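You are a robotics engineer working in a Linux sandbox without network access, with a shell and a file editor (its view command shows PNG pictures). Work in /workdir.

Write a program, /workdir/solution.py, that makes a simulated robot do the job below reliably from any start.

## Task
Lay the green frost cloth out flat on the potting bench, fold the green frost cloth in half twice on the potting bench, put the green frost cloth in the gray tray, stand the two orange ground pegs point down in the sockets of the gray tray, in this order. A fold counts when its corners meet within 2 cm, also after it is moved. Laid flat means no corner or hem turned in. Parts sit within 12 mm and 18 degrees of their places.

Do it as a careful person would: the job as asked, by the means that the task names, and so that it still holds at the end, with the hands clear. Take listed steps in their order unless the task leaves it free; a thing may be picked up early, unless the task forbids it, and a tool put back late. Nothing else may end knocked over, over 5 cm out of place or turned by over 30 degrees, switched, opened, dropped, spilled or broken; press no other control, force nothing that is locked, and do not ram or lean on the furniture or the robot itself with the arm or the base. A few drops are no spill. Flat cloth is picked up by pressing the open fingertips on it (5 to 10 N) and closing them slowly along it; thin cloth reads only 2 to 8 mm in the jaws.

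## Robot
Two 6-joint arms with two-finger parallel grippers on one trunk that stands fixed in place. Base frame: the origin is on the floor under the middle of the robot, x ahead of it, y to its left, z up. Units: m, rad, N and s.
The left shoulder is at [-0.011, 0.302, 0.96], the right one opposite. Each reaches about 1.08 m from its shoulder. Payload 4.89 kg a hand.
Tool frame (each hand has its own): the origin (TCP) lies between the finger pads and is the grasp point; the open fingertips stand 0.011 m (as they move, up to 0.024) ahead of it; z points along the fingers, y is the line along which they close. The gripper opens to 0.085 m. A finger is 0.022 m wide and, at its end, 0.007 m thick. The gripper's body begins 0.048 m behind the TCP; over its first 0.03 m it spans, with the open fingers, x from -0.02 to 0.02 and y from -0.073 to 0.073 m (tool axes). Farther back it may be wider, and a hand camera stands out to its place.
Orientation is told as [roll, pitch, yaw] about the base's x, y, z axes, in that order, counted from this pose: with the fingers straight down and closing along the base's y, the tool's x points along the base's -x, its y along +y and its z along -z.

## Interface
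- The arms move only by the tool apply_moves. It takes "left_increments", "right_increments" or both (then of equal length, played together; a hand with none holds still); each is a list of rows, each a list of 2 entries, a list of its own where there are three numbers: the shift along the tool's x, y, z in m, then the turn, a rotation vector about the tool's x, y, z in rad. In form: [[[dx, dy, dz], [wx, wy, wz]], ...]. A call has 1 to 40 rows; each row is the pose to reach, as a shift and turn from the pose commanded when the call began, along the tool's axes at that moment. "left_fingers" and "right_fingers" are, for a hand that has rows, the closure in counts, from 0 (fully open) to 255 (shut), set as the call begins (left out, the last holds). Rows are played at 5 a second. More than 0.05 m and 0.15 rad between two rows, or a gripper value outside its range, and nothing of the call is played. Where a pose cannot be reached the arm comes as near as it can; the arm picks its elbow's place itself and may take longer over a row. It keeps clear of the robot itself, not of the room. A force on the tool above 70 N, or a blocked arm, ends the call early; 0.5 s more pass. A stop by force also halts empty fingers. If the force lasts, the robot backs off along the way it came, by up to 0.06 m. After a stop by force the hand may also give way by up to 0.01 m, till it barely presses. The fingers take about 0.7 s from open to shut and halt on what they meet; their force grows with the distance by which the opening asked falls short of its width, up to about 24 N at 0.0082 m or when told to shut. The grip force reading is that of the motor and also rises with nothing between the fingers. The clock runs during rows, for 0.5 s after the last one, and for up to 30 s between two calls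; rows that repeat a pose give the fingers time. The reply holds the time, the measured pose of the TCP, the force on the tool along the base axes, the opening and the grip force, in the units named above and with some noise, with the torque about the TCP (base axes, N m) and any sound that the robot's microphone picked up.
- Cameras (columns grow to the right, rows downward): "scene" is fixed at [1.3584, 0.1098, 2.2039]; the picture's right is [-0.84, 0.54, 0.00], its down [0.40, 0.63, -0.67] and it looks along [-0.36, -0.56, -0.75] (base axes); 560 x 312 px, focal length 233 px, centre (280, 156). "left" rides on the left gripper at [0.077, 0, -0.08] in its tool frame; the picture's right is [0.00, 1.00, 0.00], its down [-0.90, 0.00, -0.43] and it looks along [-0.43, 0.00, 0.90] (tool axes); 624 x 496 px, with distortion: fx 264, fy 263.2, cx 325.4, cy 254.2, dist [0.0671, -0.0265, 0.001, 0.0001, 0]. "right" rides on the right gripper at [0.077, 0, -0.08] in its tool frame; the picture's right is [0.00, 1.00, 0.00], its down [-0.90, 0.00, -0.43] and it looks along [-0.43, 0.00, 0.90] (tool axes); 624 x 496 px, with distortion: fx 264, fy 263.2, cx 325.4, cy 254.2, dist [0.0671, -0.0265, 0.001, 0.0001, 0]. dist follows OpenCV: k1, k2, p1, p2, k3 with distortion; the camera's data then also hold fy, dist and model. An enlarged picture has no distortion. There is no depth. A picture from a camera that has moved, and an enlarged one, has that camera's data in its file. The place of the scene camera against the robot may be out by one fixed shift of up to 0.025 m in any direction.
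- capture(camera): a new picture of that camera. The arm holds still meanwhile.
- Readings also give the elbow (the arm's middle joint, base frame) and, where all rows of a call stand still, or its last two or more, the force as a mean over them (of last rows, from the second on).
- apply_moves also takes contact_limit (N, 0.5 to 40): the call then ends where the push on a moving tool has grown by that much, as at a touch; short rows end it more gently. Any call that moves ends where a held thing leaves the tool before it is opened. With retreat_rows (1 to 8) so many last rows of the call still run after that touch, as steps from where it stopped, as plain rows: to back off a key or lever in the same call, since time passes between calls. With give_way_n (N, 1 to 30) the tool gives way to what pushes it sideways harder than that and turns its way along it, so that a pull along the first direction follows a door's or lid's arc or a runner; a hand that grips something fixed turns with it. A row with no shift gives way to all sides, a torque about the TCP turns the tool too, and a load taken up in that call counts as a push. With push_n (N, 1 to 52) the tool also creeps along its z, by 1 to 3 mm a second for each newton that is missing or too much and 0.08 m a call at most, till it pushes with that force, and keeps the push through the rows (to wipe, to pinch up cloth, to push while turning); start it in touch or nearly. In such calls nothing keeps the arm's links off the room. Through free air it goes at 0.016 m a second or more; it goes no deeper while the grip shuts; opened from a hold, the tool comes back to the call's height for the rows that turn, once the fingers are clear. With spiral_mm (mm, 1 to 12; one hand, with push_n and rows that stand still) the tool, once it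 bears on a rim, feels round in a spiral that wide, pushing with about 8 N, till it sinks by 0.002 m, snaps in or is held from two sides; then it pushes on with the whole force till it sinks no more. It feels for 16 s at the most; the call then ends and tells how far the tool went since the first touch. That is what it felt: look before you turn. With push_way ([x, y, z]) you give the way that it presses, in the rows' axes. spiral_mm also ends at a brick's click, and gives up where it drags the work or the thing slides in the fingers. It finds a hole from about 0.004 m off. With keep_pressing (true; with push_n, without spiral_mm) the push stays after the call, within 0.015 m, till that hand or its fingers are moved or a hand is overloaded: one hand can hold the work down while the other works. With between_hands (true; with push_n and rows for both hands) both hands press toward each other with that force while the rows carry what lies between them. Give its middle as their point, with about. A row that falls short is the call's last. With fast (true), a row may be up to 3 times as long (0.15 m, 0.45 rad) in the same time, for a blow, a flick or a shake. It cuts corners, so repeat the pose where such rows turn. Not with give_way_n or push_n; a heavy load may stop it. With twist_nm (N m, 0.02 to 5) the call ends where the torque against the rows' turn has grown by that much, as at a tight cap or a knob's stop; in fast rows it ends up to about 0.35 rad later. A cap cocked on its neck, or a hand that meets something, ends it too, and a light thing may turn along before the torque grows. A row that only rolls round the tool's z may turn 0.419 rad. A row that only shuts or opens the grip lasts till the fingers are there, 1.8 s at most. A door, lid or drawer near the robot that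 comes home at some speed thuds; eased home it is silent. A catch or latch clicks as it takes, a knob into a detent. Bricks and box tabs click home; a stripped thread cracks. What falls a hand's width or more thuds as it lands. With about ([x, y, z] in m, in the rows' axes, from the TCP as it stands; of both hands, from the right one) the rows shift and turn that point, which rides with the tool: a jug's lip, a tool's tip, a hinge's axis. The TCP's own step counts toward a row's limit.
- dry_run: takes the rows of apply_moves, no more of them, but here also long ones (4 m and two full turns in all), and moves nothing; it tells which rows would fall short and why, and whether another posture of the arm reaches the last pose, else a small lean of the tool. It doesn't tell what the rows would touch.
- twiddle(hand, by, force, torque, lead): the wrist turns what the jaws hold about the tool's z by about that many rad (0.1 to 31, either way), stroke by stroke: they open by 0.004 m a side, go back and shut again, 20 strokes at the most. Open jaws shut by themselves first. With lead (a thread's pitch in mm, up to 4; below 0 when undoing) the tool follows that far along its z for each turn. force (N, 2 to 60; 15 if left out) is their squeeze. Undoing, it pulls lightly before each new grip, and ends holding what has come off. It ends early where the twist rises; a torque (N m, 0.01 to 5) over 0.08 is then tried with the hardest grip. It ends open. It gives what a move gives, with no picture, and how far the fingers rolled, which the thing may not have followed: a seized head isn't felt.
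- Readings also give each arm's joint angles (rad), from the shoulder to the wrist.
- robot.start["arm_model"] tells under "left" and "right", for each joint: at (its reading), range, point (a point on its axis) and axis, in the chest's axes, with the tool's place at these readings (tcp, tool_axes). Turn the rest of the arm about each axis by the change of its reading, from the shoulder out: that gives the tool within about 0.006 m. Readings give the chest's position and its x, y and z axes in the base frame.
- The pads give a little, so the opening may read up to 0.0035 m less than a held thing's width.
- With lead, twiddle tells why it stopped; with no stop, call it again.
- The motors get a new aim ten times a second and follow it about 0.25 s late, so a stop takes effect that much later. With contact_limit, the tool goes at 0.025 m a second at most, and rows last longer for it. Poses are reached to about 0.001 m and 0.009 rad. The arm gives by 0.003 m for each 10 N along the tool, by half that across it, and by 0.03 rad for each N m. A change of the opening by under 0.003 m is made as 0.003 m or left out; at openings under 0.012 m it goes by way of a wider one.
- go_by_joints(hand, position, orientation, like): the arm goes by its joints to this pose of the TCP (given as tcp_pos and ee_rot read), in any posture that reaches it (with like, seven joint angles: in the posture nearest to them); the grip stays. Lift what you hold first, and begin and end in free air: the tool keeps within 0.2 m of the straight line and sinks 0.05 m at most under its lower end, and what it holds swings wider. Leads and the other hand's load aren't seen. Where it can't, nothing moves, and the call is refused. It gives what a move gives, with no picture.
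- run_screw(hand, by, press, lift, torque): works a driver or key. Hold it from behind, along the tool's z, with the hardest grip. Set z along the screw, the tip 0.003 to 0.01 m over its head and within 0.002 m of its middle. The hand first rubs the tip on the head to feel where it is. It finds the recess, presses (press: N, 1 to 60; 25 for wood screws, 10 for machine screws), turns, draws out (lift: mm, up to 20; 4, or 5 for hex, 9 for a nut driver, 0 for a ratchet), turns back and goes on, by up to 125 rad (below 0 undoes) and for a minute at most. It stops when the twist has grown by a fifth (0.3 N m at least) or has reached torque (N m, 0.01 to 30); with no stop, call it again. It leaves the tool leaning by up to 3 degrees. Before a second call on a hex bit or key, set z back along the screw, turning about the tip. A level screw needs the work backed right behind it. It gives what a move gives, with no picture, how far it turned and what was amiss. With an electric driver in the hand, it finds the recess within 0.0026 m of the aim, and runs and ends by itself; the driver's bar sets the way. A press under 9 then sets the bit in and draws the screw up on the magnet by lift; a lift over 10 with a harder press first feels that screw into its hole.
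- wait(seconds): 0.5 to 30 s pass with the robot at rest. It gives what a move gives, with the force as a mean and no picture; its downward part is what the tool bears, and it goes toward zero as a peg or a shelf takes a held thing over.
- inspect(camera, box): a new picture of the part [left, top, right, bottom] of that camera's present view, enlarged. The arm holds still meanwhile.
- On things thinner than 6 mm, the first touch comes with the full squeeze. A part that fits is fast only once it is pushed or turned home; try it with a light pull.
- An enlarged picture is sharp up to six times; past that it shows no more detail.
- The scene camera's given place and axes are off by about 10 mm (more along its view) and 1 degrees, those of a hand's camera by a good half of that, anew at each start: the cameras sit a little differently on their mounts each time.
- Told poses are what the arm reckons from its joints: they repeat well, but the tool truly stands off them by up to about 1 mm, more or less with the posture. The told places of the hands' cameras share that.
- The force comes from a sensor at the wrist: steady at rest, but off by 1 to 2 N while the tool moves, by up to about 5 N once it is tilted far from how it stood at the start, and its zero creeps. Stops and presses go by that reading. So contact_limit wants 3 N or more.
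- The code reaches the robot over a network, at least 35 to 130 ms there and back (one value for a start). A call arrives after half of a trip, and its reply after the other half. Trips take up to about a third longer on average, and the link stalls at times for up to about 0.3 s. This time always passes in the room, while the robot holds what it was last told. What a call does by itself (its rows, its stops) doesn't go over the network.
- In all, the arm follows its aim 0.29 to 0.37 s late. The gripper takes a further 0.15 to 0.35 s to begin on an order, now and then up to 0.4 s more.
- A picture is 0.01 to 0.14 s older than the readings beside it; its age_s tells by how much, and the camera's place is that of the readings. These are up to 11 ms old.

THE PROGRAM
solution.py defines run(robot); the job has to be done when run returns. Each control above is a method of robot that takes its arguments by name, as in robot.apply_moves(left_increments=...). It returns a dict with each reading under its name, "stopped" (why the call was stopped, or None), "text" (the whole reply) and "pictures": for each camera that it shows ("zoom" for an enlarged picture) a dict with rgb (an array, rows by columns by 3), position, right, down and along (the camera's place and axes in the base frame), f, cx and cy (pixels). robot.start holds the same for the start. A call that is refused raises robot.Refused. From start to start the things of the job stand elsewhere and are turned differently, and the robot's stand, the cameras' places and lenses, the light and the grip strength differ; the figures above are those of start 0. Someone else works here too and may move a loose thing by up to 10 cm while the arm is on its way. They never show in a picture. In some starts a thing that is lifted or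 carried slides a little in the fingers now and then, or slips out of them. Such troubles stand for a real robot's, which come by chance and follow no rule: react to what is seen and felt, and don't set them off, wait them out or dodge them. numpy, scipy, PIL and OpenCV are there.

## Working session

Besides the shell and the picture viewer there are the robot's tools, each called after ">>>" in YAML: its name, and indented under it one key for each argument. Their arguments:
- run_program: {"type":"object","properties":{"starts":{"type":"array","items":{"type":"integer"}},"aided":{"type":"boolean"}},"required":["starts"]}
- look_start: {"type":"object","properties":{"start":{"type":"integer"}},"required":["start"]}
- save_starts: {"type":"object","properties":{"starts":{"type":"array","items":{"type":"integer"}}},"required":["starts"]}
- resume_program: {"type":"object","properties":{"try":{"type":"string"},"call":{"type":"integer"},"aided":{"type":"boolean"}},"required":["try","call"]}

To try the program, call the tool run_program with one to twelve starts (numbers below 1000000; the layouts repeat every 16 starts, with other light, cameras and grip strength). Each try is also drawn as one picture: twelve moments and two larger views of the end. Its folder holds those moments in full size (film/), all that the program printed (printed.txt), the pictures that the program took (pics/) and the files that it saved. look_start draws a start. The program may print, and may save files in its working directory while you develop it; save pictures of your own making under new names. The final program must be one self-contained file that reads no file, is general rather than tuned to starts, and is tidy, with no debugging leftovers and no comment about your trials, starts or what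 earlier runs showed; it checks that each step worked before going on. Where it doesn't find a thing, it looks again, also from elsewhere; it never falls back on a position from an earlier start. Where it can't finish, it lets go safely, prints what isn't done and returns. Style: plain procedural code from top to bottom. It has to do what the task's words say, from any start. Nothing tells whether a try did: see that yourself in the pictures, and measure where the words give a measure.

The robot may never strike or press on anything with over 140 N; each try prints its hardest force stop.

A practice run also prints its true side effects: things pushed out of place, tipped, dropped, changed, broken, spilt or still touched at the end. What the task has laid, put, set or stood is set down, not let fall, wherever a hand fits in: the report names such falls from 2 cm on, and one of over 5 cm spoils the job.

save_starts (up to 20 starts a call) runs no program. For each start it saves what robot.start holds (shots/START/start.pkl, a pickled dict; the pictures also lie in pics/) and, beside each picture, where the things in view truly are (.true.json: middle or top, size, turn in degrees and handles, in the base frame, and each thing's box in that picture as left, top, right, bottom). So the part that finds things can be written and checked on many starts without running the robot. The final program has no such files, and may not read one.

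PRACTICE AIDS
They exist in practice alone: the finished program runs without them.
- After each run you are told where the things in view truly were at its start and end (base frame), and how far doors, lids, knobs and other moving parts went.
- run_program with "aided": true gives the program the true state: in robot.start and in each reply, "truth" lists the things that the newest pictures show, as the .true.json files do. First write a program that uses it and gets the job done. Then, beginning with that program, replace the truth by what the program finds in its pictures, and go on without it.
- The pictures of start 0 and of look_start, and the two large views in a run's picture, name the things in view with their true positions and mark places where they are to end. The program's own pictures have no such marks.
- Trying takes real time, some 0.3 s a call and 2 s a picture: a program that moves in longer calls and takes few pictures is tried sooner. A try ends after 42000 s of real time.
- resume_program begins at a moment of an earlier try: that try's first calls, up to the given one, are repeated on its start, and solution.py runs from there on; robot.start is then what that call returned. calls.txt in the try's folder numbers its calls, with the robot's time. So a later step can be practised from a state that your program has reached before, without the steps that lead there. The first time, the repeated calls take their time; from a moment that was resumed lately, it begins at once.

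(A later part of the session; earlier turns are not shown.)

```bash
cd /workdir; wc dev/core.py dev/flat.py dev/fold.py dev/pegs.py dev/final.py; cat dev/final.py; cat dev/pegs.py
```

```text
  678  4108 32146 dev/core.py
  484  3097 23556 dev/flat.py
  338  2186 16538 dev/fold.py
  195  1223  9706 dev/pegs.py
   26    82   808 dev/final.py
 1721 10696 82754 total


# ----------------------------------------------------------------- the job

def stow_cloth():
    """Lay the cloth flat, fold it twice and put it in the tray; a step that fails its check begins the whole anew."""
    while True:
        if first_fold(lay_flat()) and second_fold() and into_tray():
            if lies_in_tray():
                return
            out_of_tray()


def run(robot):
    undone = ["laying the cloth flat, folding it and putting it in the tray", "standing the pegs"]
    try:
        wake(robot)
        survey()
        stow_cloth()
        undone.pop(0)
        stand_pegs()
    except (Unfinished, robot.Refused) as trouble:
        free_left()
        if holds("right"):
            put_down("right")
        print(f"Stopped, as {trouble}. Not done: {'; '.join(undone)}.")


# -------------------------------------------------------------------- pegs

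PEG = 0.096


def neck_of(peg):
    return peg.place - (PEG / 2 - 0.037) * peg.way


def peg_grip(hand, peg, height, slant=0.6, skew=0.0):
    """The pose that takes a lying peg just under its head, the fingers slanting toward its point."""
    bearing = bearing_to(hand, peg.place)
    yaw = bearing + np.clip(wrap(heading(-peg.way) + skew - bearing), -2.7, 2.7)
    return standing(neck_of(peg), height, 0.014, yaw, -slant, 0.0)


def draw_clear(hand, peg, tray):
    """If a peg lies too near the tray for the fingers, draw it away; True if so."""
    turn = np.array([along(tray.yaw), along(tray.yaw + np.pi / 2)])
    neck = turn @ (neck_of(peg) - tray.middle)
    away = neck - np.clip(neck, (-0.143, -0.122), (0.143, 0.122))
    lack = (0.07 if away[0] < 0 else 0.045) - np.linalg.norm(away)
    if lack < 0 or not away.any():
        return False
    way = unit(away) @ turn
    slide(hand, neck_of(peg), (lack + 0.014) * way, along(heading(way) + np.pi / 2), 0.035)
    return True


def misses_pegs(pose, filled):
    """Whether a hand and its camera can come down to a pose without meeting the pegs that stand in these sockets."""
    body = [(x, y, z) for x in (-0.025, 0.025) for y in np.linspace(-0.055, 0.055, 5) for z in (-0.048, -0.08, -0.11)]
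    points = pose[:3] + np.array(body + [(x, y, -0.08) for x in (0.06, 0.1) for y in (-0.025, 0.025)]) @ attitude(*pose[3:]).T
    return all(np.linalg.norm(points[points[:, 2] < 0.125, :2] - socket, axis=1).min(initial=1) > 0.028 for socket in filled)


def peg_stance(hand, peg, filled):
    """The slant and skew at which a hand can take a peg to stand it; None if there are none."""
    for skew in (0.0, 0.2, -0.2):
        for slant in (0.6, 0.5, 0.75):
            low = peg_grip(hand, peg, 0.01, slant, skew)
            if within_reach(hand, low) and misses_pegs(low, filled) and abs(wrap(low[3] - heading(-peg.way))) < 0.25:
                return slant, skew
    return None


def clasp(hand, pose_at):
    """Come down astride a lying peg, grip it and lift it; True if it is held."""
    move(**{hand: [lift(hand, 0.15), pose_at(0.11)]}, fingers=counts(0.036))
    touch(hand, pose_at(-0.01))
    level = tool(hand)[0][2] - pose_at(0.0)[2]
    rise(hand, [0.0025, 0.0025])
    if level < 0.021:
        grip([hand], 255)
    note('peg grip', hand, np.round(pose_at(0.0), 3), 'level %.4f' % level, S.now[hand + "_opening"])
    held = 0.008 < S.now[hand + "_opening"] < 0.018
    rise(hand, [0.0] * 3 * (not held) + [0.01, 0.04, 0.08], **{hand + "_fingers": 255 if held else counts(0.036)})
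    return holds(hand)


def lay_peg(hand, pose_at):
    """Set the held peg down on its side."""
    move(**{hand: [lift(hand, 0.18), pose_at(0.15), pose_at(0.08)]})
    touch(hand, pose_at(-0.005))
    let_go(hand, opening=0.04)


def shift_peg(hand, peg):
    """Lay a peg that cannot be taken at a slant on the free part of the bench, turned so that it can."""
    stance = pinch_attitude(hand, [peg.place], along(heading(peg.way) + np.pi / 2), level=0.01)
    if not stance:
        return
    yaw, tilt = stance
    point = np.pi * (along(yaw) @ peg.way < 0)
    for place in np.array([(-0.19, -0.23), (-0.12, -0.3)]):
        for turned in sorted(bearing_to(hand, place) + np.arange(-6, 7) * 0.4, key=lambda angle: abs(angle - yaw)):
            moved = SimpleNamespace(place=place, way=along(turned + point))
            if within_reach(hand, standing(place, 0.0, 0.014, turned, tilt, 0.0)) and peg_stance(hand, moved, []) == (0.6, 0.0):
                if clasp(hand, lambda height: standing(peg.place - 0.005 * peg.way, height, 0.014, yaw, tilt, 0.0)):
                    lay_peg(hand, lambda height: standing(place, height, 0.014, turned, tilt, 0.0))
                return


def stand_peg(hand, peg, tray, empty):
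    """Look at a peg from close by and stand it in the first empty socket, or else bring it within better reach."""
    poses = [eye_pose(hand, (*peg.place, 0.24), yaw, -0.25) for yaw in (peg_grip(hand, peg, 0.0)[3], bearing_to(hand, peg.place))]
    move(**{hand: [lift(hand, 0.15), max(poses, key=lambda pose: within_reach(hand, pose))]}, fingers=counts(0.036), settle=1)
    view = zoom(hand, peg.place, 0.08, 0.025, 0.0006)
    shown('peg', view)
    peg = min(pegs_in(view), key=lambda p: np.linalg.norm(p.place - peg.place), default=peg)
    if draw_clear(hand, peg, tray):
        return
    stance = peg_stance(hand, peg, [socket for socket in tray.sockets if cdist([socket], empty).min() > 0.01])
    note('peg', hand, peg.place.round(3), peg.way.round(2), stance)

    def pose_at(height):
        return peg_grip(hand, peg, height, *stance)

    if not stance or not can_go(hand, pose_at(0.09), pose_at(0.01)):
        shift_peg(hand, peg)
    elif clasp(hand, pose_at) and not seat_peg(hand, stance[0], empty[0]) and holds(hand):
        lay_peg(hand, pose_at)


def peg_point(slant):
    """Where the point of a peg that is held at a slant is, in the tool's axes."""
    return np.array([-0.007, 0, 0.021]) + 0.068 * np.array([np.cos(slant), 0, np.sin(slant)])


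def peg_upright(socket, height, yaw, slant):
    """The pose that has the held peg upright, its point at a height over a socket."""
    return (*(np.array([*socket, height]) - attitude(yaw, np.pi / 2 - slant) @ peg_point(slant)), yaw, np.pi / 2 - slant, 0.0)


def slant_seen(hand, slant):
    """The held peg's slant as the hand's camera shows it, which differs if it has slid round in the fingers."""
    place, axes = tool(hand)
    slants = np.arange(slant - 0.4, 1.7, 0.01)
    points = place + np.array([[peg_point(s) + [0, y, 0] for y in np.linspace(-0.003, 0.003, 7)] for s in slants]) @ axes.T
    picture = snap(hand); keep('hand', picture['rgb'])
    rgb = cv2.remap(np.ascontiguousarray(picture["rgb"]), project(picture, S.fix[hand], points).astype(np.float32), None, cv2.INTER_LINEAR)
    orange = orange_of(SimpleNamespace(rgb=rgb, shown=1)).max(1)
    seen = slants[np.argmax(orange > max(0.45, (orange[:5].mean() + orange.max()) / 2))]
    note('slant', slant, seen)
    return seen - np.clip(seen - slant, -0.06, 0.06)


def seat_peg(hand, slant, socket):
    """Bring the held peg upright over a socket, lower it till it rests there and let it go; True if it went in."""
    yaws = np.arange(-3, 17) / 10
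    spans = np.array([arm_span(hand, np.array(p[:3]), attitude(*p[3:]))[0] for p in (peg_upright(socket, 0.0, y, slant) for y in yaws)])
    yaw = yaws[np.argmin(np.abs(yaws) + 100 * np.maximum(0, np.abs(spans - 0.53) - 0.24))]
    move(**{hand: [lift(hand, 0.2), peg_upright(socket, RIM + 0.08, yaw, slant)]})
    for _ in range(3):
        move(**{hand: [peg_upright(socket, RIM + 0.03, yaw, slant)]}, settle=1)
        if not holds(hand):
            break
        slant = slant_seen(hand, slant)
        rings = [(merit - 3 * np.linalg.norm(place - socket), *place)
                 for place, merit in rings_in(zoom(hand, socket, 0.06, RIM, 0.0006)) if merit > 0.75]
        note('ring', yaw, rings and (np.array(max(rings)[1:]) - socket).round(4))
        socket = np.array(max(rings)[1:]) if rings else socket
        move(**{hand: [peg_upright(socket, RIM + 0.02, yaw, slant)]})
        touch(hand, peg_upright(socket, 0.0, yaw, slant))
        place, axes = tool(hand)
        note('seated', (place + axes @ peg_point(slant)).round(4), S.now[hand + "_opening"])
        if (place + axes @ peg_point(slant))[2] < RIM - 0.025:
            grip([hand], counts(0.045))
            move(**{hand: [(*(place - 0.05 * axes[:, 2]),), (None, None, 0.22, None, 0.3)]})
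            return True
    return False


def look_at_kit(sockets, wide):
    """The sockets that are still empty, and the pegs that lie about."""
    park("right")
    middle = np.mean(sockets, axis=0)
    eye, half = ((middle[0] - 0.07, middle[1] - 0.1, 0.55), 0.45) if wide else ((middle[0] - 0.1, middle[1], 0.36), 0.24)
    move(left=[lift("left", 0.2), eye_pose("left", eye, 0.0, -0.1)], fingers=0, settle=1)
    picture = enlarged("left", middle, half, 0.025)
    heads = [orange_of(top_view(picture, S.fix["left"], socket, 0.016, 0.1, 0.001)) for socket in sockets]
    view = top_view(picture, S.fix["left"], middle, half, 0.025, 0.001); shown('kit', view)
    note('heads', [(head > 0.5).mean().round(2) for head in heads])
    return [socket for socket, head in zip(sockets, heads) if (head > 0.5).mean() < 0.12], pegs_in(view)


def hands_for(peg):
    """The hands that may take a peg, the one that does so with more ease first."""
    def hardship(hand):
        poses = [peg_grip(hand, peg, height) for height in (0.0, 0.15)]
        return (max(arm_span(hand, np.array(pose[:3]), attitude(*pose[3:]))[0] for pose in poses) - 0.77
                + any(clearance({hand: pose, other(hand): parked(other(hand))}) < 0.2 for pose in poses))

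    hands = sorted(HANDS, key=lambda hand: max(hardship(hand), 0))
    return hands[:1 + (hardship(hands[1]) < 0.06)]


def stand_pegs():
    """Stand the pegs, the left one first; after tries that fail, change the hand and then the peg."""
    park("right")
    tray, pegs, tries = find_tray(), True, defaultdict(int)
    for _ in range(16):
        empty, pegs = look_at_kit(tray.sockets, wide=not pegs)
        if not empty:
            return
        if pegs:
            count = tries[len(empty)]
            tries[len(empty)] += 1
            peg = sorted(pegs, key=lambda p: -p.place[1])[count // 4 % len(pegs)]
            hand = (hands_for(peg) * 2)[count // 2 % 2]
            park(other(hand))
            stand_peg(hand, peg, tray, empty)
    raise Unfinished("the pegs do not both stand in the sockets")
```

```bash
cd /workdir; cat dev/core.py
```

```text
from collections import defaultdict
from itertools import product
from types import SimpleNamespace

import cv2
import numpy as np
from scipy.ndimage import gaussian_filter1d, maximum_filter1d
from scipy.optimize import least_squares
from scipy.spatial.distance import cdist
from scipy.spatial.transform import Rotation

HANDS = ("left", "right")
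DOWN = np.diag([-1.0, 1.0, -1.0])
SHORT, LONG = 0.374, 0.453
EDGE, FAR, SIDE = -0.264, 0.138, -0.195
RIGHTWARD, DRAG = np.array([0.0, -1.0]), np.array([0.914, -0.407])
PLUMB = np.pi / 2
TIP, SWIFT = 0.024, 0.1
SLANT = 0.9
BOTTLE = np.array([(0.048, -0.763, 0.05), (0.048, -0.763, 0.1), (0.048, -0.763, 0.15), (0.042, -0.748, 0.21), (0.07, -0.82, 0.21)])
RIM = 0.063
SOCKET = (-0.157, 0.06)
FINGERS_ROW = 318
PATIENCE = 3600
APART = {"left": 0.25, "right": 0.55}
S = SimpleNamespace(slant=0.0)


class Unfinished(Exception):
    """A step could not be done."""


# ---------------------------------------------------------------- geometry

def unit(v):
    return np.asarray(v, float) / np.linalg.norm(v)


def heading(v):
    return np.arctan2(v[1], v[0])


def along(angle):
    return np.array([np.cos(angle), np.sin(angle)])


def wrap(angle):
    return (angle + np.pi) % (2 * np.pi) - np.pi


def cross(a, b):
    return a[..., 0] * b[..., 1] - a[..., 1] * b[..., 0]


def to_bench(point):
    return S.axes.T @ (np.asarray(point) - S.origin)


def set_frame(origin, yaw):
    """Work in the frame with this origin and yaw from now on."""
    S.origin, S.axes = np.array(origin, float), Rotation.from_euler("z", yaw).as_matrix()
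    S.shoulder = {h: to_bench(np.add(S.robot.start["chest position"], S.robot.start["arm_model"][h]["point"][0]))
                  for h in HANDS}
    S.aim = {}
    for hand in HANDS:
        take_bearings(hand, 0.0)


def take_bearings(hand, yaw_near):
    """Make the pose that a hand has the one that it is meant to have."""
    place, axes = tool(hand)
    roll, pitch, yaw = Rotation.from_matrix(axes @ DOWN).as_euler("xyz")
    S.aim[hand] = np.array([*place, yaw_near + wrap(yaw - yaw_near), -pitch, roll])


def tool(hand):
    axes = Rotation.from_euler("xyz", S.now[hand + "_ee_rot"]).as_matrix() @ DOWN
    return to_bench(S.now[hand + "_tcp_pos"]), S.axes.T @ axes


def attitude(yaw=0.0, tilt=0.0, roll=0.0):
    return Rotation.from_euler("xyz", [roll, -tilt, yaw]).as_matrix() @ DOWN


def leaning(yaw, tilt, roll, swing):
    """An attitude's angles after the wrist has swung toward a level direction by as much as that is long."""
    axes = Rotation.from_rotvec([-swing[1], swing[0], 0]).as_matrix() @ attitude(yaw, tilt, roll)
    roll, pitch, turned = Rotation.from_matrix(axes @ DOWN).as_euler("xyz")
    return yaw + wrap(turned - yaw), -pitch, roll


def arm_span(hand, place, axes):
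    """How far upper arm and forearm must stretch for a tool pose, and the arm's bearing."""
    wrist = place - 0.242 * axes[:, 2] - S.shoulder[hand]
    offset = -0.134 if hand == "left" else 0.134
    bearing = heading(wrist) - np.arcsin(np.clip(offset / np.hypot(*wrist[:2]), -1, 1))
    side = np.array([*along(bearing + np.pi / 2), 0])
    return np.linalg.norm(wrist - offset * side - 0.1 * unit(np.cross(axes[:, 2], side))), bearing


def bearing_to(hand, spot):
    return arm_span(hand, np.array([*spot[:2], 0.0]), DOWN)[1]


def skeleton(hand, place, axes):
    """Points along the middle of an arm's links for a tool pose."""
    span, bearing = arm_span(hand, place, axes)
    side = np.array([*along(bearing + np.pi / 2), 0])
    base, offset, centre = S.shoulder[hand], (-0.134 if hand == "left" else 0.134) * side, place - 0.242 * axes[:, 2]
    wrist = centre - 0.1 * unit(np.cross(axes[:, 2], side))
    way, run = unit(wrist - offset - base), min(0.425, (span ** 2 + 0.425 ** 2 - 0.392 ** 2) / (2 * span))
    elbow = base + run * way + np.sqrt(0.425 ** 2 - run ** 2) * np.cross(way, side)
    joints = [base, base + offset, elbow + offset, elbow, wrist - offset, wrist, centre, place + axes @ [0.03, 0, -0.07]]
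    return np.concatenate([np.linspace(a, b, 10) for a, b in zip(joints, joints[1:])])


def strain(hand, place, axes):
    """By how much a tool pose is too far out, too near the arm's base or too near the bottle, and where to lean."""
    links, (span, bearing) = skeleton(hand, place, axes), arm_span(hand, place, axes)
    outward = np.array([*along(bearing), (place - links[0])[2]])
    cramped = max(0.18 - cdist(links[60:], links[:20]).min(), 0.2 - np.hypot(*(links[60] - links[0])[:2]), 0.161 - span)
    return max((span - 0.805, outward), (cramped, (links[0] - place) * [1, 1, 0]),
               (0.105 - cdist(links[30:], BOTTLE).min(), np.array([0, -1, 0])), key=lambda pair: pair[0])


def reaching(hand, pose, most=1.6):
    """The tool's place and axes for a pose, leaning about the fingertips as far as the arm demands."""
    axes, options = attitude(*pose[3:]), []
    tips = pose[:3] + TIP * axes[:, 2]
    for _ in np.arange(0, most, 0.03):
        place = tips - TIP * axes[:, 2]
        excess, way = strain(hand, place, axes)
        options.append((excess, place, axes))
        if excess < 0:
            break
        axes = Rotation.from_rotvec(0.03 * unit(np.cross(axes[:, 2], way))).as_matrix() @ axes
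    return min(options, key=lambda option: option[0])[1:]


def clearance(poses):
    """The least distance between the two arms' links, with the hands at these poses or else where they are."""
    return cdist(*(skeleton(h, *reaching(h, np.array(poses.get(h, S.aim[h]), float))) for h in HANDS)).min()


def within_reach(hand, pose):
    """Whether a hand can take a pose just as it is given."""
    return strain(hand, np.array(pose[:3]), attitude(*pose[3:]))[0] < 0 and abs(pose[3] - bearing_to(hand, pose)) < 2.8


def farthest(hand, y, z, lean):
    """How far over the bench a hand gets along a line, leaning by no more than so much."""
    for x in np.arange(0.2, EDGE, -0.01):
        if strain(hand, *reaching(hand, np.array([x, y, z + TIP, 0, 0, 0]), lean))[0] < 0:
            break
    return x


# ------------------------------------------------------------------ motion

def act(name, **args):
    reply = getattr(S.robot, name)(**args)
    if "left_tcp_pos" in reply:
        S.now = reply
    return reply


def between(hand, start, end, share):
    """A pose part of the way from one to another, passing wide of the arm's base."""
    pose, base = start + share * (end - start), S.shoulder[hand][:2]
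    radius = max(np.linalg.norm(pose[:2] - base), min(0.3, *(np.linalg.norm(p[:2] - base) for p in (start, end))))
    return np.array([*(base + radius * unit(pose[:2] - base)), *pose[2:]])


def move(step=0.045, fingers=None, settle=0, limit=None, returning=False, **ways):
    """Lead hands through poses (x, y, z, yaw, tilt, roll); what is None or left out stays.

    A limit, in newtons, ends the way at a touch. True if the hands arrived undisturbed.
    """
    pace, origin = max(1.0, step / 0.045), {h: [tuple(S.aim[h])] for h in ways}
    rows = {h: [tool(h)] for h in ways}
    for leg in zip(*ways.values()):
        ends = {h: np.array([old if new is None else new for old, new in zip(S.aim[h], [*pose] + [None] * 6)])
                for h, pose in zip(ways, leg)}
        count = max(max(np.linalg.norm((ends[h] - S.aim[h])[:3]) / step,
                        np.linalg.norm((ends[h] - S.aim[h])[3:]) / (0.13 * pace)) for h in ways)
        for share in [*np.linspace(0, 1, int(count) + 2)[1:], 1.0][:None if pace > 1 and count > 0.1 else -1]:
            poses = {h: reaching(h, between(h, S.aim[h], ends[h], share)) for h in ways}
            gaps = {h: (place - rows[h][-1][0], Rotation.from_matrix(rows[h][-1][1].T @ axes).as_rotvec())
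                    for h, (place, axes) in poses.items()}
            parts = 1 + int(max(max(np.linalg.norm(shift) / 0.048, np.linalg.norm(turn) / 0.14)
                                for shift, turn in gaps.values()) / pace)
            for hand, (shift, turn) in gaps.items():
                for _ in range(parts):
                    place, axes = rows[hand][-1]
                    rows[hand].append((place + shift / parts, axes @ Rotation.from_rotvec(turn / parts).as_matrix()))
        S.aim.update(ends)
    rows = {h: way + way[-1:] * settle for h, way in rows.items()}
    for first in range(0, len(next(iter(rows.values()))) - 1, 39):
        args = {"fast": True} if pace > 1 else {"contact_limit": limit} if limit else {}
        for hand, way in rows.items():
            place, axes = way[first]
            args[hand + "_increments"] = [[(axes.T @ (p - place)).tolist(),
                                           Rotation.from_matrix(axes.T @ a).as_rotvec().tolist()]
                                          for p, a in way[first + 1:first + 40]]
            if fingers is not None:
                args[hand + "_fingers"] = fingers
        reply = act("apply_moves", **args)
        if reply["stopped"] or max(np.linalg.norm(tool(h)[0] - rows[h][:first + 40][-1][0]) for h in ways) > 0.012:
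            for hand in ways:
                take_bearings(hand, S.aim[hand][3])
            if "other arm" in reply["text"] and not returning:
                move(returning=True, **origin)
            return False
    return True


def can_go(hand, *poses):
    """Whether the robot says that a hand gets through these poses just as they are given."""
    place, axes = tool(hand)
    rows = [[(axes.T @ (pose[:3] - place)).tolist(), Rotation.from_matrix(axes.T @ attitude(*pose[3:])).as_rotvec().tolist()]
            for pose in np.array(poses)]
    return "short" not in S.robot.dry_run(**{hand + "_increments": rows})["text"]


def radius(hand):
    """How far a hand is from its arm's base. Near its base an arm is stiff."""
    return np.linalg.norm(S.aim[hand][:2] - S.shoulder[hand][:2])


def touch(hand, pose):
    """Go toward a pose till the hand meets something, the slower the stiffer the arm is; True if it did."""
    return not move(**{hand: [pose]}, step=np.interp(radius(hand), (0.3, 0.55), (0.002, 0.006)), limit=4)


def rise(hand, heights, **options):
    """Go straight up by these heights, counted from the commanded pose."""
    up = tool(hand)[1][2]
    act("apply_moves", **{hand + "_increments": [[(up * h).tolist(), [0, 0, 0]] for h in heights]}, **options)
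    take_bearings(hand, S.aim[hand][3])


def load_on(hand):
    return S.now[hand + "_force"][2]


def press(hand, zero, load=0.0):
    """Lower or raise a hand that touches something, bit by bit, till its load is a few newtons over a zero."""
    for _ in range(7):
        if np.interp(radius(hand), (0.35, 0.6), (2.5, 5)) < load < 14:
            break
        rise(hand, [np.sign(load - 8) * np.interp(radius(hand), (0.3, 0.6), (0.0005, 0.002))])
        load = load_on(hand) - zero; D.f.append('p%.0f' % load)
    take_bearings(hand, S.aim[hand][3])


def other(hand):
    return HANDS[hand == "left"]


def parked(hand):
    """A pose for an idle hand, out of the other's way."""
    x, y = S.shoulder[hand][:2]
    spot = (max(x + 0.15, -0.45), min(y + 0.42, 0.67)) if hand == "left" else (max(x + 0.32, -0.25), -0.8)
    return (*spot, 0.36, 0.0, 0.0, 0.0)


def lift(hand, height):
    """The waypoint straight above a hand that is at least so high."""
    return None, None, max(S.aim[hand][2], height)


def park(hand):
    if np.linalg.norm(S.aim[hand] - parked(hand)) > 0.01:
        move(**{hand: [lift(hand, 0.2), parked(hand)]}, step=SWIFT, fingers=0)


def grip(hands, fingers, rows=2):
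    args = {}
    for hand in hands:
        args[hand + "_increments"] = [[[0, 0, 0], [0, 0, 0]]] * rows
        args[hand + "_fingers"] = fingers
    act("apply_moves", **args)


def counts(opening):
    return int(round(255 * (1 - opening / 0.0853)))


# ------------------------------------------------------------------ seeing

def camera(picture, fix):
    """Place and axes of the camera in the working frame, with its mount's error taken out."""
    axes = S.axes.T @ np.array([picture["right"], picture["down"], picture["along"]]).T
    return to_bench(picture["position"]) + axes @ fix[:3], axes @ Rotation.from_rotvec(fix[3:]).as_matrix()


def project(picture, fix, points):
    place, axes = camera(picture, fix)
    seen = (points - place) @ axes
    x, y = (np.clip(seen[..., i] / np.maximum(seen[..., 2], 1e-3), -1.5, 1.5) for i in (0, 1))
    k1, k2, p1, p2, k3 = picture.get("dist", np.zeros(5))
    r = x * x + y * y
    radial = 1 + k1 * r + k2 * r ** 2 + k3 * r ** 3
    x, y = x * radial + 2 * p1 * x * y + p2 * (r + 2 * x * x), y * radial + p1 * (r + 2 * y * y) + 2 * p2 * x * y
    return np.stack([picture["cx"] + picture["f"] * x, picture["cy"] + picture.get("fy", picture["f"]) * y], -1)


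def top_view(picture, fix, middle, half, height, cell):
    """The picture drawn onto a level square (columns along x, rows along y), and which cells it shows."""
    ticks = np.arange(-half, half, cell)
    x, y = np.meshgrid(middle[0] + ticks, middle[1] + ticks)
    pixels = project(picture, fix, np.dstack([x, y, np.full_like(x, height)])).astype(np.float32)
    rgb = cv2.remap(np.ascontiguousarray(picture["rgb"]), pixels, None, cv2.INTER_CUBIC)
    shown = (pixels > 1).all(-1) & (pixels < np.array(picture["rgb"].shape[1::-1]) - 2).all(-1)
    return SimpleNamespace(rgb=rgb, shown=shown, pixels=pixels, corner=np.array(middle[:2]) - half, cell=cell, x=x, y=y)


def logs_of(view):
    return np.log(cv2.GaussianBlur(view.rgb.astype(np.float32), (0, 0), 1.0) + 6).transpose(2, 0, 1)


def green_of(view):
    """Cells that are greener than the bench round them, in light or shade."""
    red, green, blue = logs_of(view)
    tint = green - (red + blue) / 2
    ground = np.median(np.append(tint[view.shown & (tint < 0.12)], 0.02))
    mask = ((tint > ground + 0.075) & (green > red - 0.05) & view.shown).astype(np.uint8)
    return cv2.morphologyEx(cv2.medianBlur(mask, 3), cv2.MORPH_CLOSE, np.ones((3, 3)))


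def outline_of(view, mask):
    """The largest patch's border, counterclockwise, a point every millimetre; None without one."""
    borders = cv2.findContours(mask, cv2.RETR_EXTERNAL, cv2.CHAIN_APPROX_NONE)[0]
    border = max(borders, key=cv2.contourArea, default=None)
    if border is None or cv2.contourArea(border) * view.cell ** 2 < 0.0004:
        return None
    line = gaussian_filter1d(border[:, 0] * view.cell + view.corner, 1.0, axis=0, mode="wrap")
    line = line if cross(line, np.roll(line, -1, 0)).sum() > 0 else line[::-1]
    length = np.concatenate([[0], np.cumsum(np.linalg.norm(np.diff(line, axis=0), axis=1))])
    return np.stack([np.interp(np.arange(0, length[-1], 0.001), length, line[:, i]) for i in (0, 1)], 1)


def straight_run(line):
    """How many millimetres of a line run straight from its start."""
    for length in range(10, min(len(line) // 2, 600), 5):
        if np.abs(cross(line[:length] - line[0], unit(line[length] - line[0]))).max() > 0.0012 + 0.000025 * length:
            break
    return length
< truncated lines 349-389 >
...s_out(along(angle), (run, 0), (run, 0.012), (run, -0.012)) for run in np.linspace(-0.02, 0.035, 5)) / 5
        head = sum(stands_out(along(angle), (-0.04, side), (-0.022, 1.2 * side), (-0.056, side), (-0.04, 2.2 * side))
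                   for side in (0.009, -0.009)) / 2
        merit = cv2.GaussianBlur(np.minimum(shaft, (shaft + head) / 2), (0, 0), 1.0)
        best, angles = np.maximum(best, merit), np.where(merit > best, angle, angles)
    return [SimpleNamespace(place=view.corner + 0.002 * cell[::-1] + 0.001 - view.cell / 2, way=along(angles[tuple(cell)]))
            for cell in np.argwhere((best > 0.88) & (best == cv2.dilate(best, np.ones((13, 13)))))]


def shade_of(view):
    """A function that gives the view's brightness, on a logarithmic scale, at places."""
    shade = np.log(cv2.cvtColor(view.rgb, cv2.COLOR_RGB2GRAY).astype(np.float32) + 10)
    shade = cv2.GaussianBlur(shade, (0, 0), 0.0006 / view.cell)
    return lambda points: cv2.remap(shade, ((points - view.corner) / view.cell).astype(np.float32), None,
                                    cv2.INTER_LINEAR, borderMode=cv2.BORDER_REPLICATE)


def rings_in(view):
    """Places that look like a socket's mouth in a view drawn at its height, with their merits, the best first."""
    at, grid = shade_of(view), np.dstack([view.x, view.y])
    rings = sum(np.tanh((at(grid + 0.012 * way) - at(grid + 0.0085 * way)) / 0.2)
                for way in along(np.arange(16) * np.pi / 8).T) / 16 * view.shown
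    rings = cv2.GaussianBlur(rings.astype(np.float32), (0, 0), 0.0007 / view.cell)
    peaks = (rings == cv2.dilate(rings, np.ones((15, 15)))) & (rings > 0.35)
    return sorted(zip(grid[peaks], rings[peaks]), key=lambda ring: -ring[1])[:25]


def tray_in(view):
    """The tray's middle, yaw and sockets in a view drawn at the height of its rim; None if it does not show."""
    at, rings, best = shade_of(view), rings_in(view), (0.9, None)
    for left, left_merit in rings:
        for right, right_merit in rings:
            if abs(np.linalg.norm(left - right) - 2 * SOCKET[1]) < 0.006:
                across = unit(left - right)
                ahead = np.array([across[1], -across[0]])
                middle = (left + right) / 2 - SOCKET[0] * ahead
                walls = middle + np.array([np.outer(np.linspace(-0.13, 0.0, 30), ahead) + side * 0.122 * across
                                           for side in (1, -1)])
                rim = np.tanh(np.ptp([at(walls + shift * across) for shift in np.linspace(-0.004, 0.004, 7)], axis=0) / 0.3)
                merit = min(left_merit, right_merit) + rim.mean(1).min()
                if merit > best[0]:
                    best = merit, SimpleNamespace(middle=middle, yaw=heading(ahead), sockets=[left, right], merit=merit)
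    return best[1]


def landmarks(picture):
    """Distinct spots on the bench in a picture: their rays in the camera's axes, looks and bearings."""
    place, axes = camera(picture, np.zeros(6))
    view = top_view(picture, np.zeros(6), place, 1.3 * place[2], 0.0, place[2] / 300)
    usable = (cv2.erode(view.shown.astype(np.uint8), np.ones((9, 9))) > 0) & (view.pixels[..., 1] < FINGERS_ROW)
    usable &= (view.x > EDGE) & (view.x < 0.2) & (view.y > -0.75)
    keys, looks = cv2.SIFT_create(2000, contrastThreshold=0.006).detectAndCompute(
        cv2.cvtColor(view.rgb, cv2.COLOR_RGB2GRAY), usable.astype(np.uint8))
    spots = np.array([[*((np.array(k.pt) - 0.25) * view.cell + view.corner), 0] for k in keys]).reshape(-1, 3)
    return SimpleNamespace(spots=spots, rays=(spots - place) @ axes, looks=looks, angles=np.radians([k.angle for k in keys]))


def mount_error(pictures):
    """The camera's shift and turn on its mount that make the pictures agree."""
    marks, pairs = [landmarks(p) for p in pictures], []
    for i, a in enumerate(marks):
        for j, b in enumerate(marks[:i]):
            if min(len(a.spots), len(b.spots)) > 1:
                same = np.array([(m.queryIdx, m.trainIdx) for m, n in cv2.BFMatcher().knnMatch(a.looks, b.looks, k=2)
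                                 if m.distance < 0.8 * n.distance], int).reshape(-1, 2).T
                same = same[:, (np.linalg.norm(a.spots[same[0]] - b.spots[same[1]], axis=1) < 0.04)
                            & (np.cos(a.angles[same[0]] - b.angles[same[1]]) > 0.9)]
                pairs.append(((i, a.rays[same[0]]), (j, b.rays[same[1]])))

    def misses(fix):
        cameras, gaps = [camera(p, fix) for p in pictures], [0.05 * fix]
        for pair in pairs:
            ends = []
            for index, rays in pair:
                place, rays = cameras[index][0], rays @ cameras[index][1].T
                ends.append(place[:2] - rays[:, :2] * place[2] / rays[:, 2:])
            gaps.append((ends[0] - ends[1]).ravel())
        return np.concatenate(gaps)

    fix = np.zeros(6)
    for scale in (0.01, 0.003, 0.001, 0.0005):
        fix = least_squares(misses, fix, loss="cauchy", f_scale=scale, x_scale=0.01).x
    return fix


def snap(hand):
    return act("capture", camera=hand)["pictures"][hand]


def lens_now(hand):
    """The data of a hand's camera as it stands."""
    place, axes = tool(hand)
    return dict(S.lens[hand], position=S.origin + S.axes @ (place + axes @ S.mount[hand][0]),
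                **dict(zip(("right", "down", "along"), (S.axes @ axes @ S.mount[hand][1]).T)))


def enlarged(hand, middle, half, height, lowest=FINGERS_ROW):
    """A sharp picture of a level square, from where the hand stands."""
    lens = lens_now(hand)
    pixels = project(lens, S.fix[hand], np.array([[middle[0] + a, middle[1] + b, height]
                                                  for a in (-half, 0, half) for b in (-half, 0, half)]))
    low, high = np.maximum(pixels.min(0), 0), np.minimum(pixels.max(0), [lens["rgb"].shape[1], lowest])
    return act("inspect", camera=hand, box=[int(v) for v in (*low, *high)])["pictures"]["zoom"]


def zoom(hand, middle, half, height=0.002, cell=0.001, lowest=FINGERS_ROW):
    return top_view(enlarged(hand, middle, half, height, lowest), S.fix[hand], middle, half, height, cell)


def eye_pose(hand, eye, *angles):
    """The pose that puts the hand's camera at a place."""
    return (*(np.array(eye) - attitude(*angles) @ S.mount[hand][0]), *angles, *[0] * (3 - len(angles)))


# ------------------------------------------------------------------ survey

def wake(robot):
    S.robot, S.now = robot, robot.start
    set_frame((0, 0, 0.8), 0.0)
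    S.lens = {h: robot.start["pictures"][h] for h in HANDS}
    S.fix = {h: np.zeros(6) for h in HANDS}
    S.mount = {}
    for hand in HANDS:
        (place, axes), (eye, eye_axes) = tool(hand), camera(S.lens[hand], S.fix[hand])
        S.mount[hand] = axes.T @ (eye - place), axes.T @ eye_axes


def find_kit():
    """Take the bench's frame roughly from the two pegs, seen from high above."""
    for ahead, aside, yaw in ((0.5, 0.0, 0.0), (0.6, 0.15, 0.3), (0.42, -0.15, -0.3), (0.65, -0.1, 0.0)):
        move(left=[(ahead, aside + 0.25, 0.47, yaw)], right=[(ahead, aside - 0.3, 0.47, yaw)], fingers=0, settle=1)
        for hand in HANDS:
            pegs = pegs_in(top_view(snap(hand), S.fix[hand], (0.6, 0.0), 0.8, 0.022, 0.002))
            for a in pegs:
                for b in pegs:
                    gap = b.place - a.place
                    if 0.1 < np.linalg.norm(gap) < 0.18 and a.way @ b.way < -0.9 and cross(a.place, gap) > 0:
                        yaw = heading(gap) - np.pi / 2
                        set_frame((*((a.place + b.place) / 2 + 0.227 * along(yaw)), S.origin[2]), yaw)
                        return
    raise Unfinished("the pegs and the tray were not found")


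def survey():
    """Measure the bench's height and edge, the cameras' mounts and the tray, whose middle becomes the frame's origin."""
    find_kit()
    move(left=[(-0.21, 0.2, 0.3, 0.0), (None, None, 0.055)], right=[(-0.05, -0.45, 0.4, 0.0), ()], fingers=255)
    if not touch("left", (None, None, -0.02)):
        raise Unfinished("the bench was not felt")
    S.origin[2] += tool("left")[0][2] - TIP
    S.aim["left"][2] = TIP
    move(left=[(None, None, 0.25)])
    eyes = {"left": (-0.2, 0.06, 0.32), "right": (-0.1, -0.45, 0.32)}
    pictures = {h: [] for h in HANDS}
    for angles in ((1.0, -0.2, 0.0), (0.0, -0.2, 0.4), (0.0, -0.2, -0.4), (-0.9, -0.2, 0.0), (0.0, 0.1, 0.0)):
        move(**{h: [eye_pose(h, eyes[h], *angles)] for h in HANDS}, fingers=0, settle=2)
        for hand in HANDS:
            pictures[hand].append(snap(hand))
    for hand in HANDS:
        S.fix[hand] = mount_error(pictures[hand])
        note('fix', hand, (S.fix[hand] * 1000).round(1))
    tray = find_tray()
    set_frame(S.origin + S.axes @ [*tray.middle, 0], heading(S.axes[:, 0]) + tray.yaw)
    S.tray, S.brink = SimpleNamespace(middle=np.zeros(2), yaw=0.0), feel_edge()


def feel_edge():
    """Where the bench's front face is, by a touch with the side of the shut fingertips."""
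    park("right")
    move(left=[lift("left", 0.15), (EDGE - 0.035, SIDE - 0.04, 0.1, 0.0, 0.0, 0.0), (None, None, TIP - 0.012)], fingers=255)
    if not touch("left", (EDGE + 0.02,)):
        raise Unfinished("the bench's edge was not felt")
    brink = tips_of("left")[0] + 0.011
    note('brink', round(brink, 4), S.now['left_force'])
    move(left=[(brink - 0.02,), lift("left", 0.15)])
    return brink


def find_tray():
    for x, y, z, yaw in ((-0.2, 0.0, 0.32, 0.0), (-0.17, 0.06, 0.36, 0.4), (-0.25, -0.05, 0.42, -0.3)):
        move(left=[eye_pose("left", (x, y, z), yaw, 0.0)], fingers=0, settle=1)
        tray = tray_in(zoom("left", (-0.1, 0.0), 0.2, RIM, 0.0007))
        if tray:
            return tray
    raise Unfinished("the tray was not found")


# ------------------------------------------------------------------- cloth

def look_over(hand, eye, near, far):
    """Bring a hand's camera to a place, or as far toward it as the arm gets, with a stretch of the bench in view."""
    for x in np.arange(eye[0], -0.5, -0.02):
        pose = eye_pose(hand, (x, *eye[1:]), 0.0, np.arctan2(np.array([near, far]) - x, eye[2]).mean() - 0.18)
        if within_reach(hand, pose):
            break
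    move(**{hand: [lift(hand, 0.15), pose]}, step=SWIFT, fingers=0, settle=1)


def overview():
    """The cloth's outline, seen by the right hand from above the free part of the bench."""
    for y, height, half in ((-0.45, 0.52, 0.36), (-0.35, 0.6, 0.5), (-0.55, 0.58, 0.5)):
        look_over("right", (max(-0.12, S.shoulder["right"][0] + 0.45), y, height), -0.3, 0.22)
        view = zoom("right", (-0.04, y - 0.02), half)
        line = outline_of(view, green_of(view) * ((view.x < -0.01) | (view.y > -0.725)) * (view.x < 0.25))
        shown('over', view, line)
        if line is not None and len(line) > 100:
            return line
    raise Unfinished("the cloth was not found")


def roomy(spot, yaw, tilt, level):
    """Whether the hand and its camera stay clear of the bench, the kit and the things beyond the free part."""
    tips, axes = np.array([*spot, level]), attitude(yaw, tilt)
    x, y, z = tips + axes @ [0.1, 0, -0.104]
    body = tips + np.array([(a, b, -c) for a in (-0.03, 0.03) for b in (-0.06, 0.06) for c in (0.075, 0.1, 0.13)]) @ axes.T
    in_tray = (np.abs(body) < (0.15, 0.13, RIM + 0.008)).all(1).any() and not level
    return z > (0.1 if y > -0.16 else 0.06) and not (in_tray or x > -0.04 and y < -0.7 or x > 0.15 and y > -0.25)


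def pinch_attitude(hand, spots, closing, yaw_near=None, level=0.0):
    """Yaw and tilt, with level fingertips, that reach some spots and close as nearly as may be along a direction."""
    bearing, options = bearing_to(hand, spots[0]), []
    for half_turn in (0, np.pi):
        for skew in np.arange(-8, 9) / 10:
            yaw = bearing + wrap(heading(closing) - np.pi / 2 + half_turn + skew - bearing)
            for tilt in np.arange(-8, 4) / 10:
                cost = 2 * abs(skew) + abs(tilt) + 0.15 * abs(yaw - (bearing if yaw_near is None else yaw_near))
                options.append((cost, yaw, tilt))
    for _, yaw, tilt in sorted(options):
        if (roomy(spots[0], yaw, tilt, level)
                and all(within_reach(hand, tips_at(spot, z, yaw, tilt)) for spot in spots for z in (0.0, 0.03))
                and all(clearance({hand: tips_at(spots[0], z, yaw, tilt)}) > 0.175 for z in (0.0, 0.1))):
            return yaw, tilt
    return None


def tips_at(spot, height, yaw, tilt, roll=0.0):
    """The pose that has the shut fingertips at a height over a spot."""
    return (*(np.array([*spot, height]) - TIP * attitude(yaw, tilt, roll)[:, 2]), yaw, tilt, roll)


def tips_of(hand):
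    place, axes = tool(hand)
    return place + TIP * axes[:, 2]


def holds(hand):
    return 0.0008 < S.now[hand + "_opening"] < 0.02


def ahead_at(opening):
    """How far the fingertips stand ahead of the TCP."""
    return TIP - 0.057 + np.sqrt(0.057 ** 2 - (opening / 2 - 0.0063) ** 2)


def standing(spot, height, opening, yaw, tilt, roll):
    """The pose that has the point between the fingertips over a spot and their lowest edge at a height."""
    axes = attitude(yaw, tilt, roll)
    drop = 0.011 * abs(axes[2, 0]) + (opening / 2 + 0.007) * abs(axes[2, 1])
    return (*(np.array([*spot, height + drop]) - ahead_at(opening) * axes[:, 2]), yaw, tilt, roll)


def hold_at(hand, place, inward, depth, yaw_near=None, level=0.0):
    """How a hand may pinch the cloth so far inward of a place; None if it cannot."""
    stance = pinch_attitude(hand, [place + share * depth * inward for share in (0.45, 1.0)], inward, yaw_near, level)
    return stance and SimpleNamespace(spot=place[:2] + depth * inward, depth=depth, yaw=stance[0], tilt=stance[1],
                                      side=np.sign(along(stance[0] + np.pi / 2) @ inward))


def pinch(hand, hold, roll=0.07, level=0.0):
    """Press the open fingertips on the cloth, close them along it and lift a little; tells the opening.

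    The roll lowers the outer finger, for an edge. A stiff arm closes the fingers bit by bit and eases off.
    """
    stance, wide = (hold.yaw, hold.tilt, roll * hold.side), min(2 * hold.depth + 0.01, 0.062) if roll else 0.045
    way = [lift(hand, level + 0.1)] + [tips_at(hold.spot, level + z, *stance) for z in (0.08, 0.015)]
    move(**{hand: way}, fingers=counts(wide), settle=1)
    zero = load_on(hand); D.f = []
    touch(hand, tips_at(hold.spot, -0.015, *stance))
    press(hand, zero)
    if wide > 0.055 or radius(hand) < 0.58:
        for opening in (0.7 * wide + 0.003, 0.4 * wide + 0.008, 0.02, 0.016, 0.0125):
            grip([hand], counts(opening), rows=1)
            load = load_on(hand) - zero; D.f.append(round(load))
            if load > 9:
                rise(hand, [min(0.00013 * (load - 4), 0.004)])
        rise(hand, [0.001])
    rise(hand, [0, 0.008, 0.016], **{hand + "_fingers": 255})
    note('   pinch', hand, hold.depth, S.now[hand + "_opening"], near(hand), *D.f)
    return S.now[hand + "_opening"]
```

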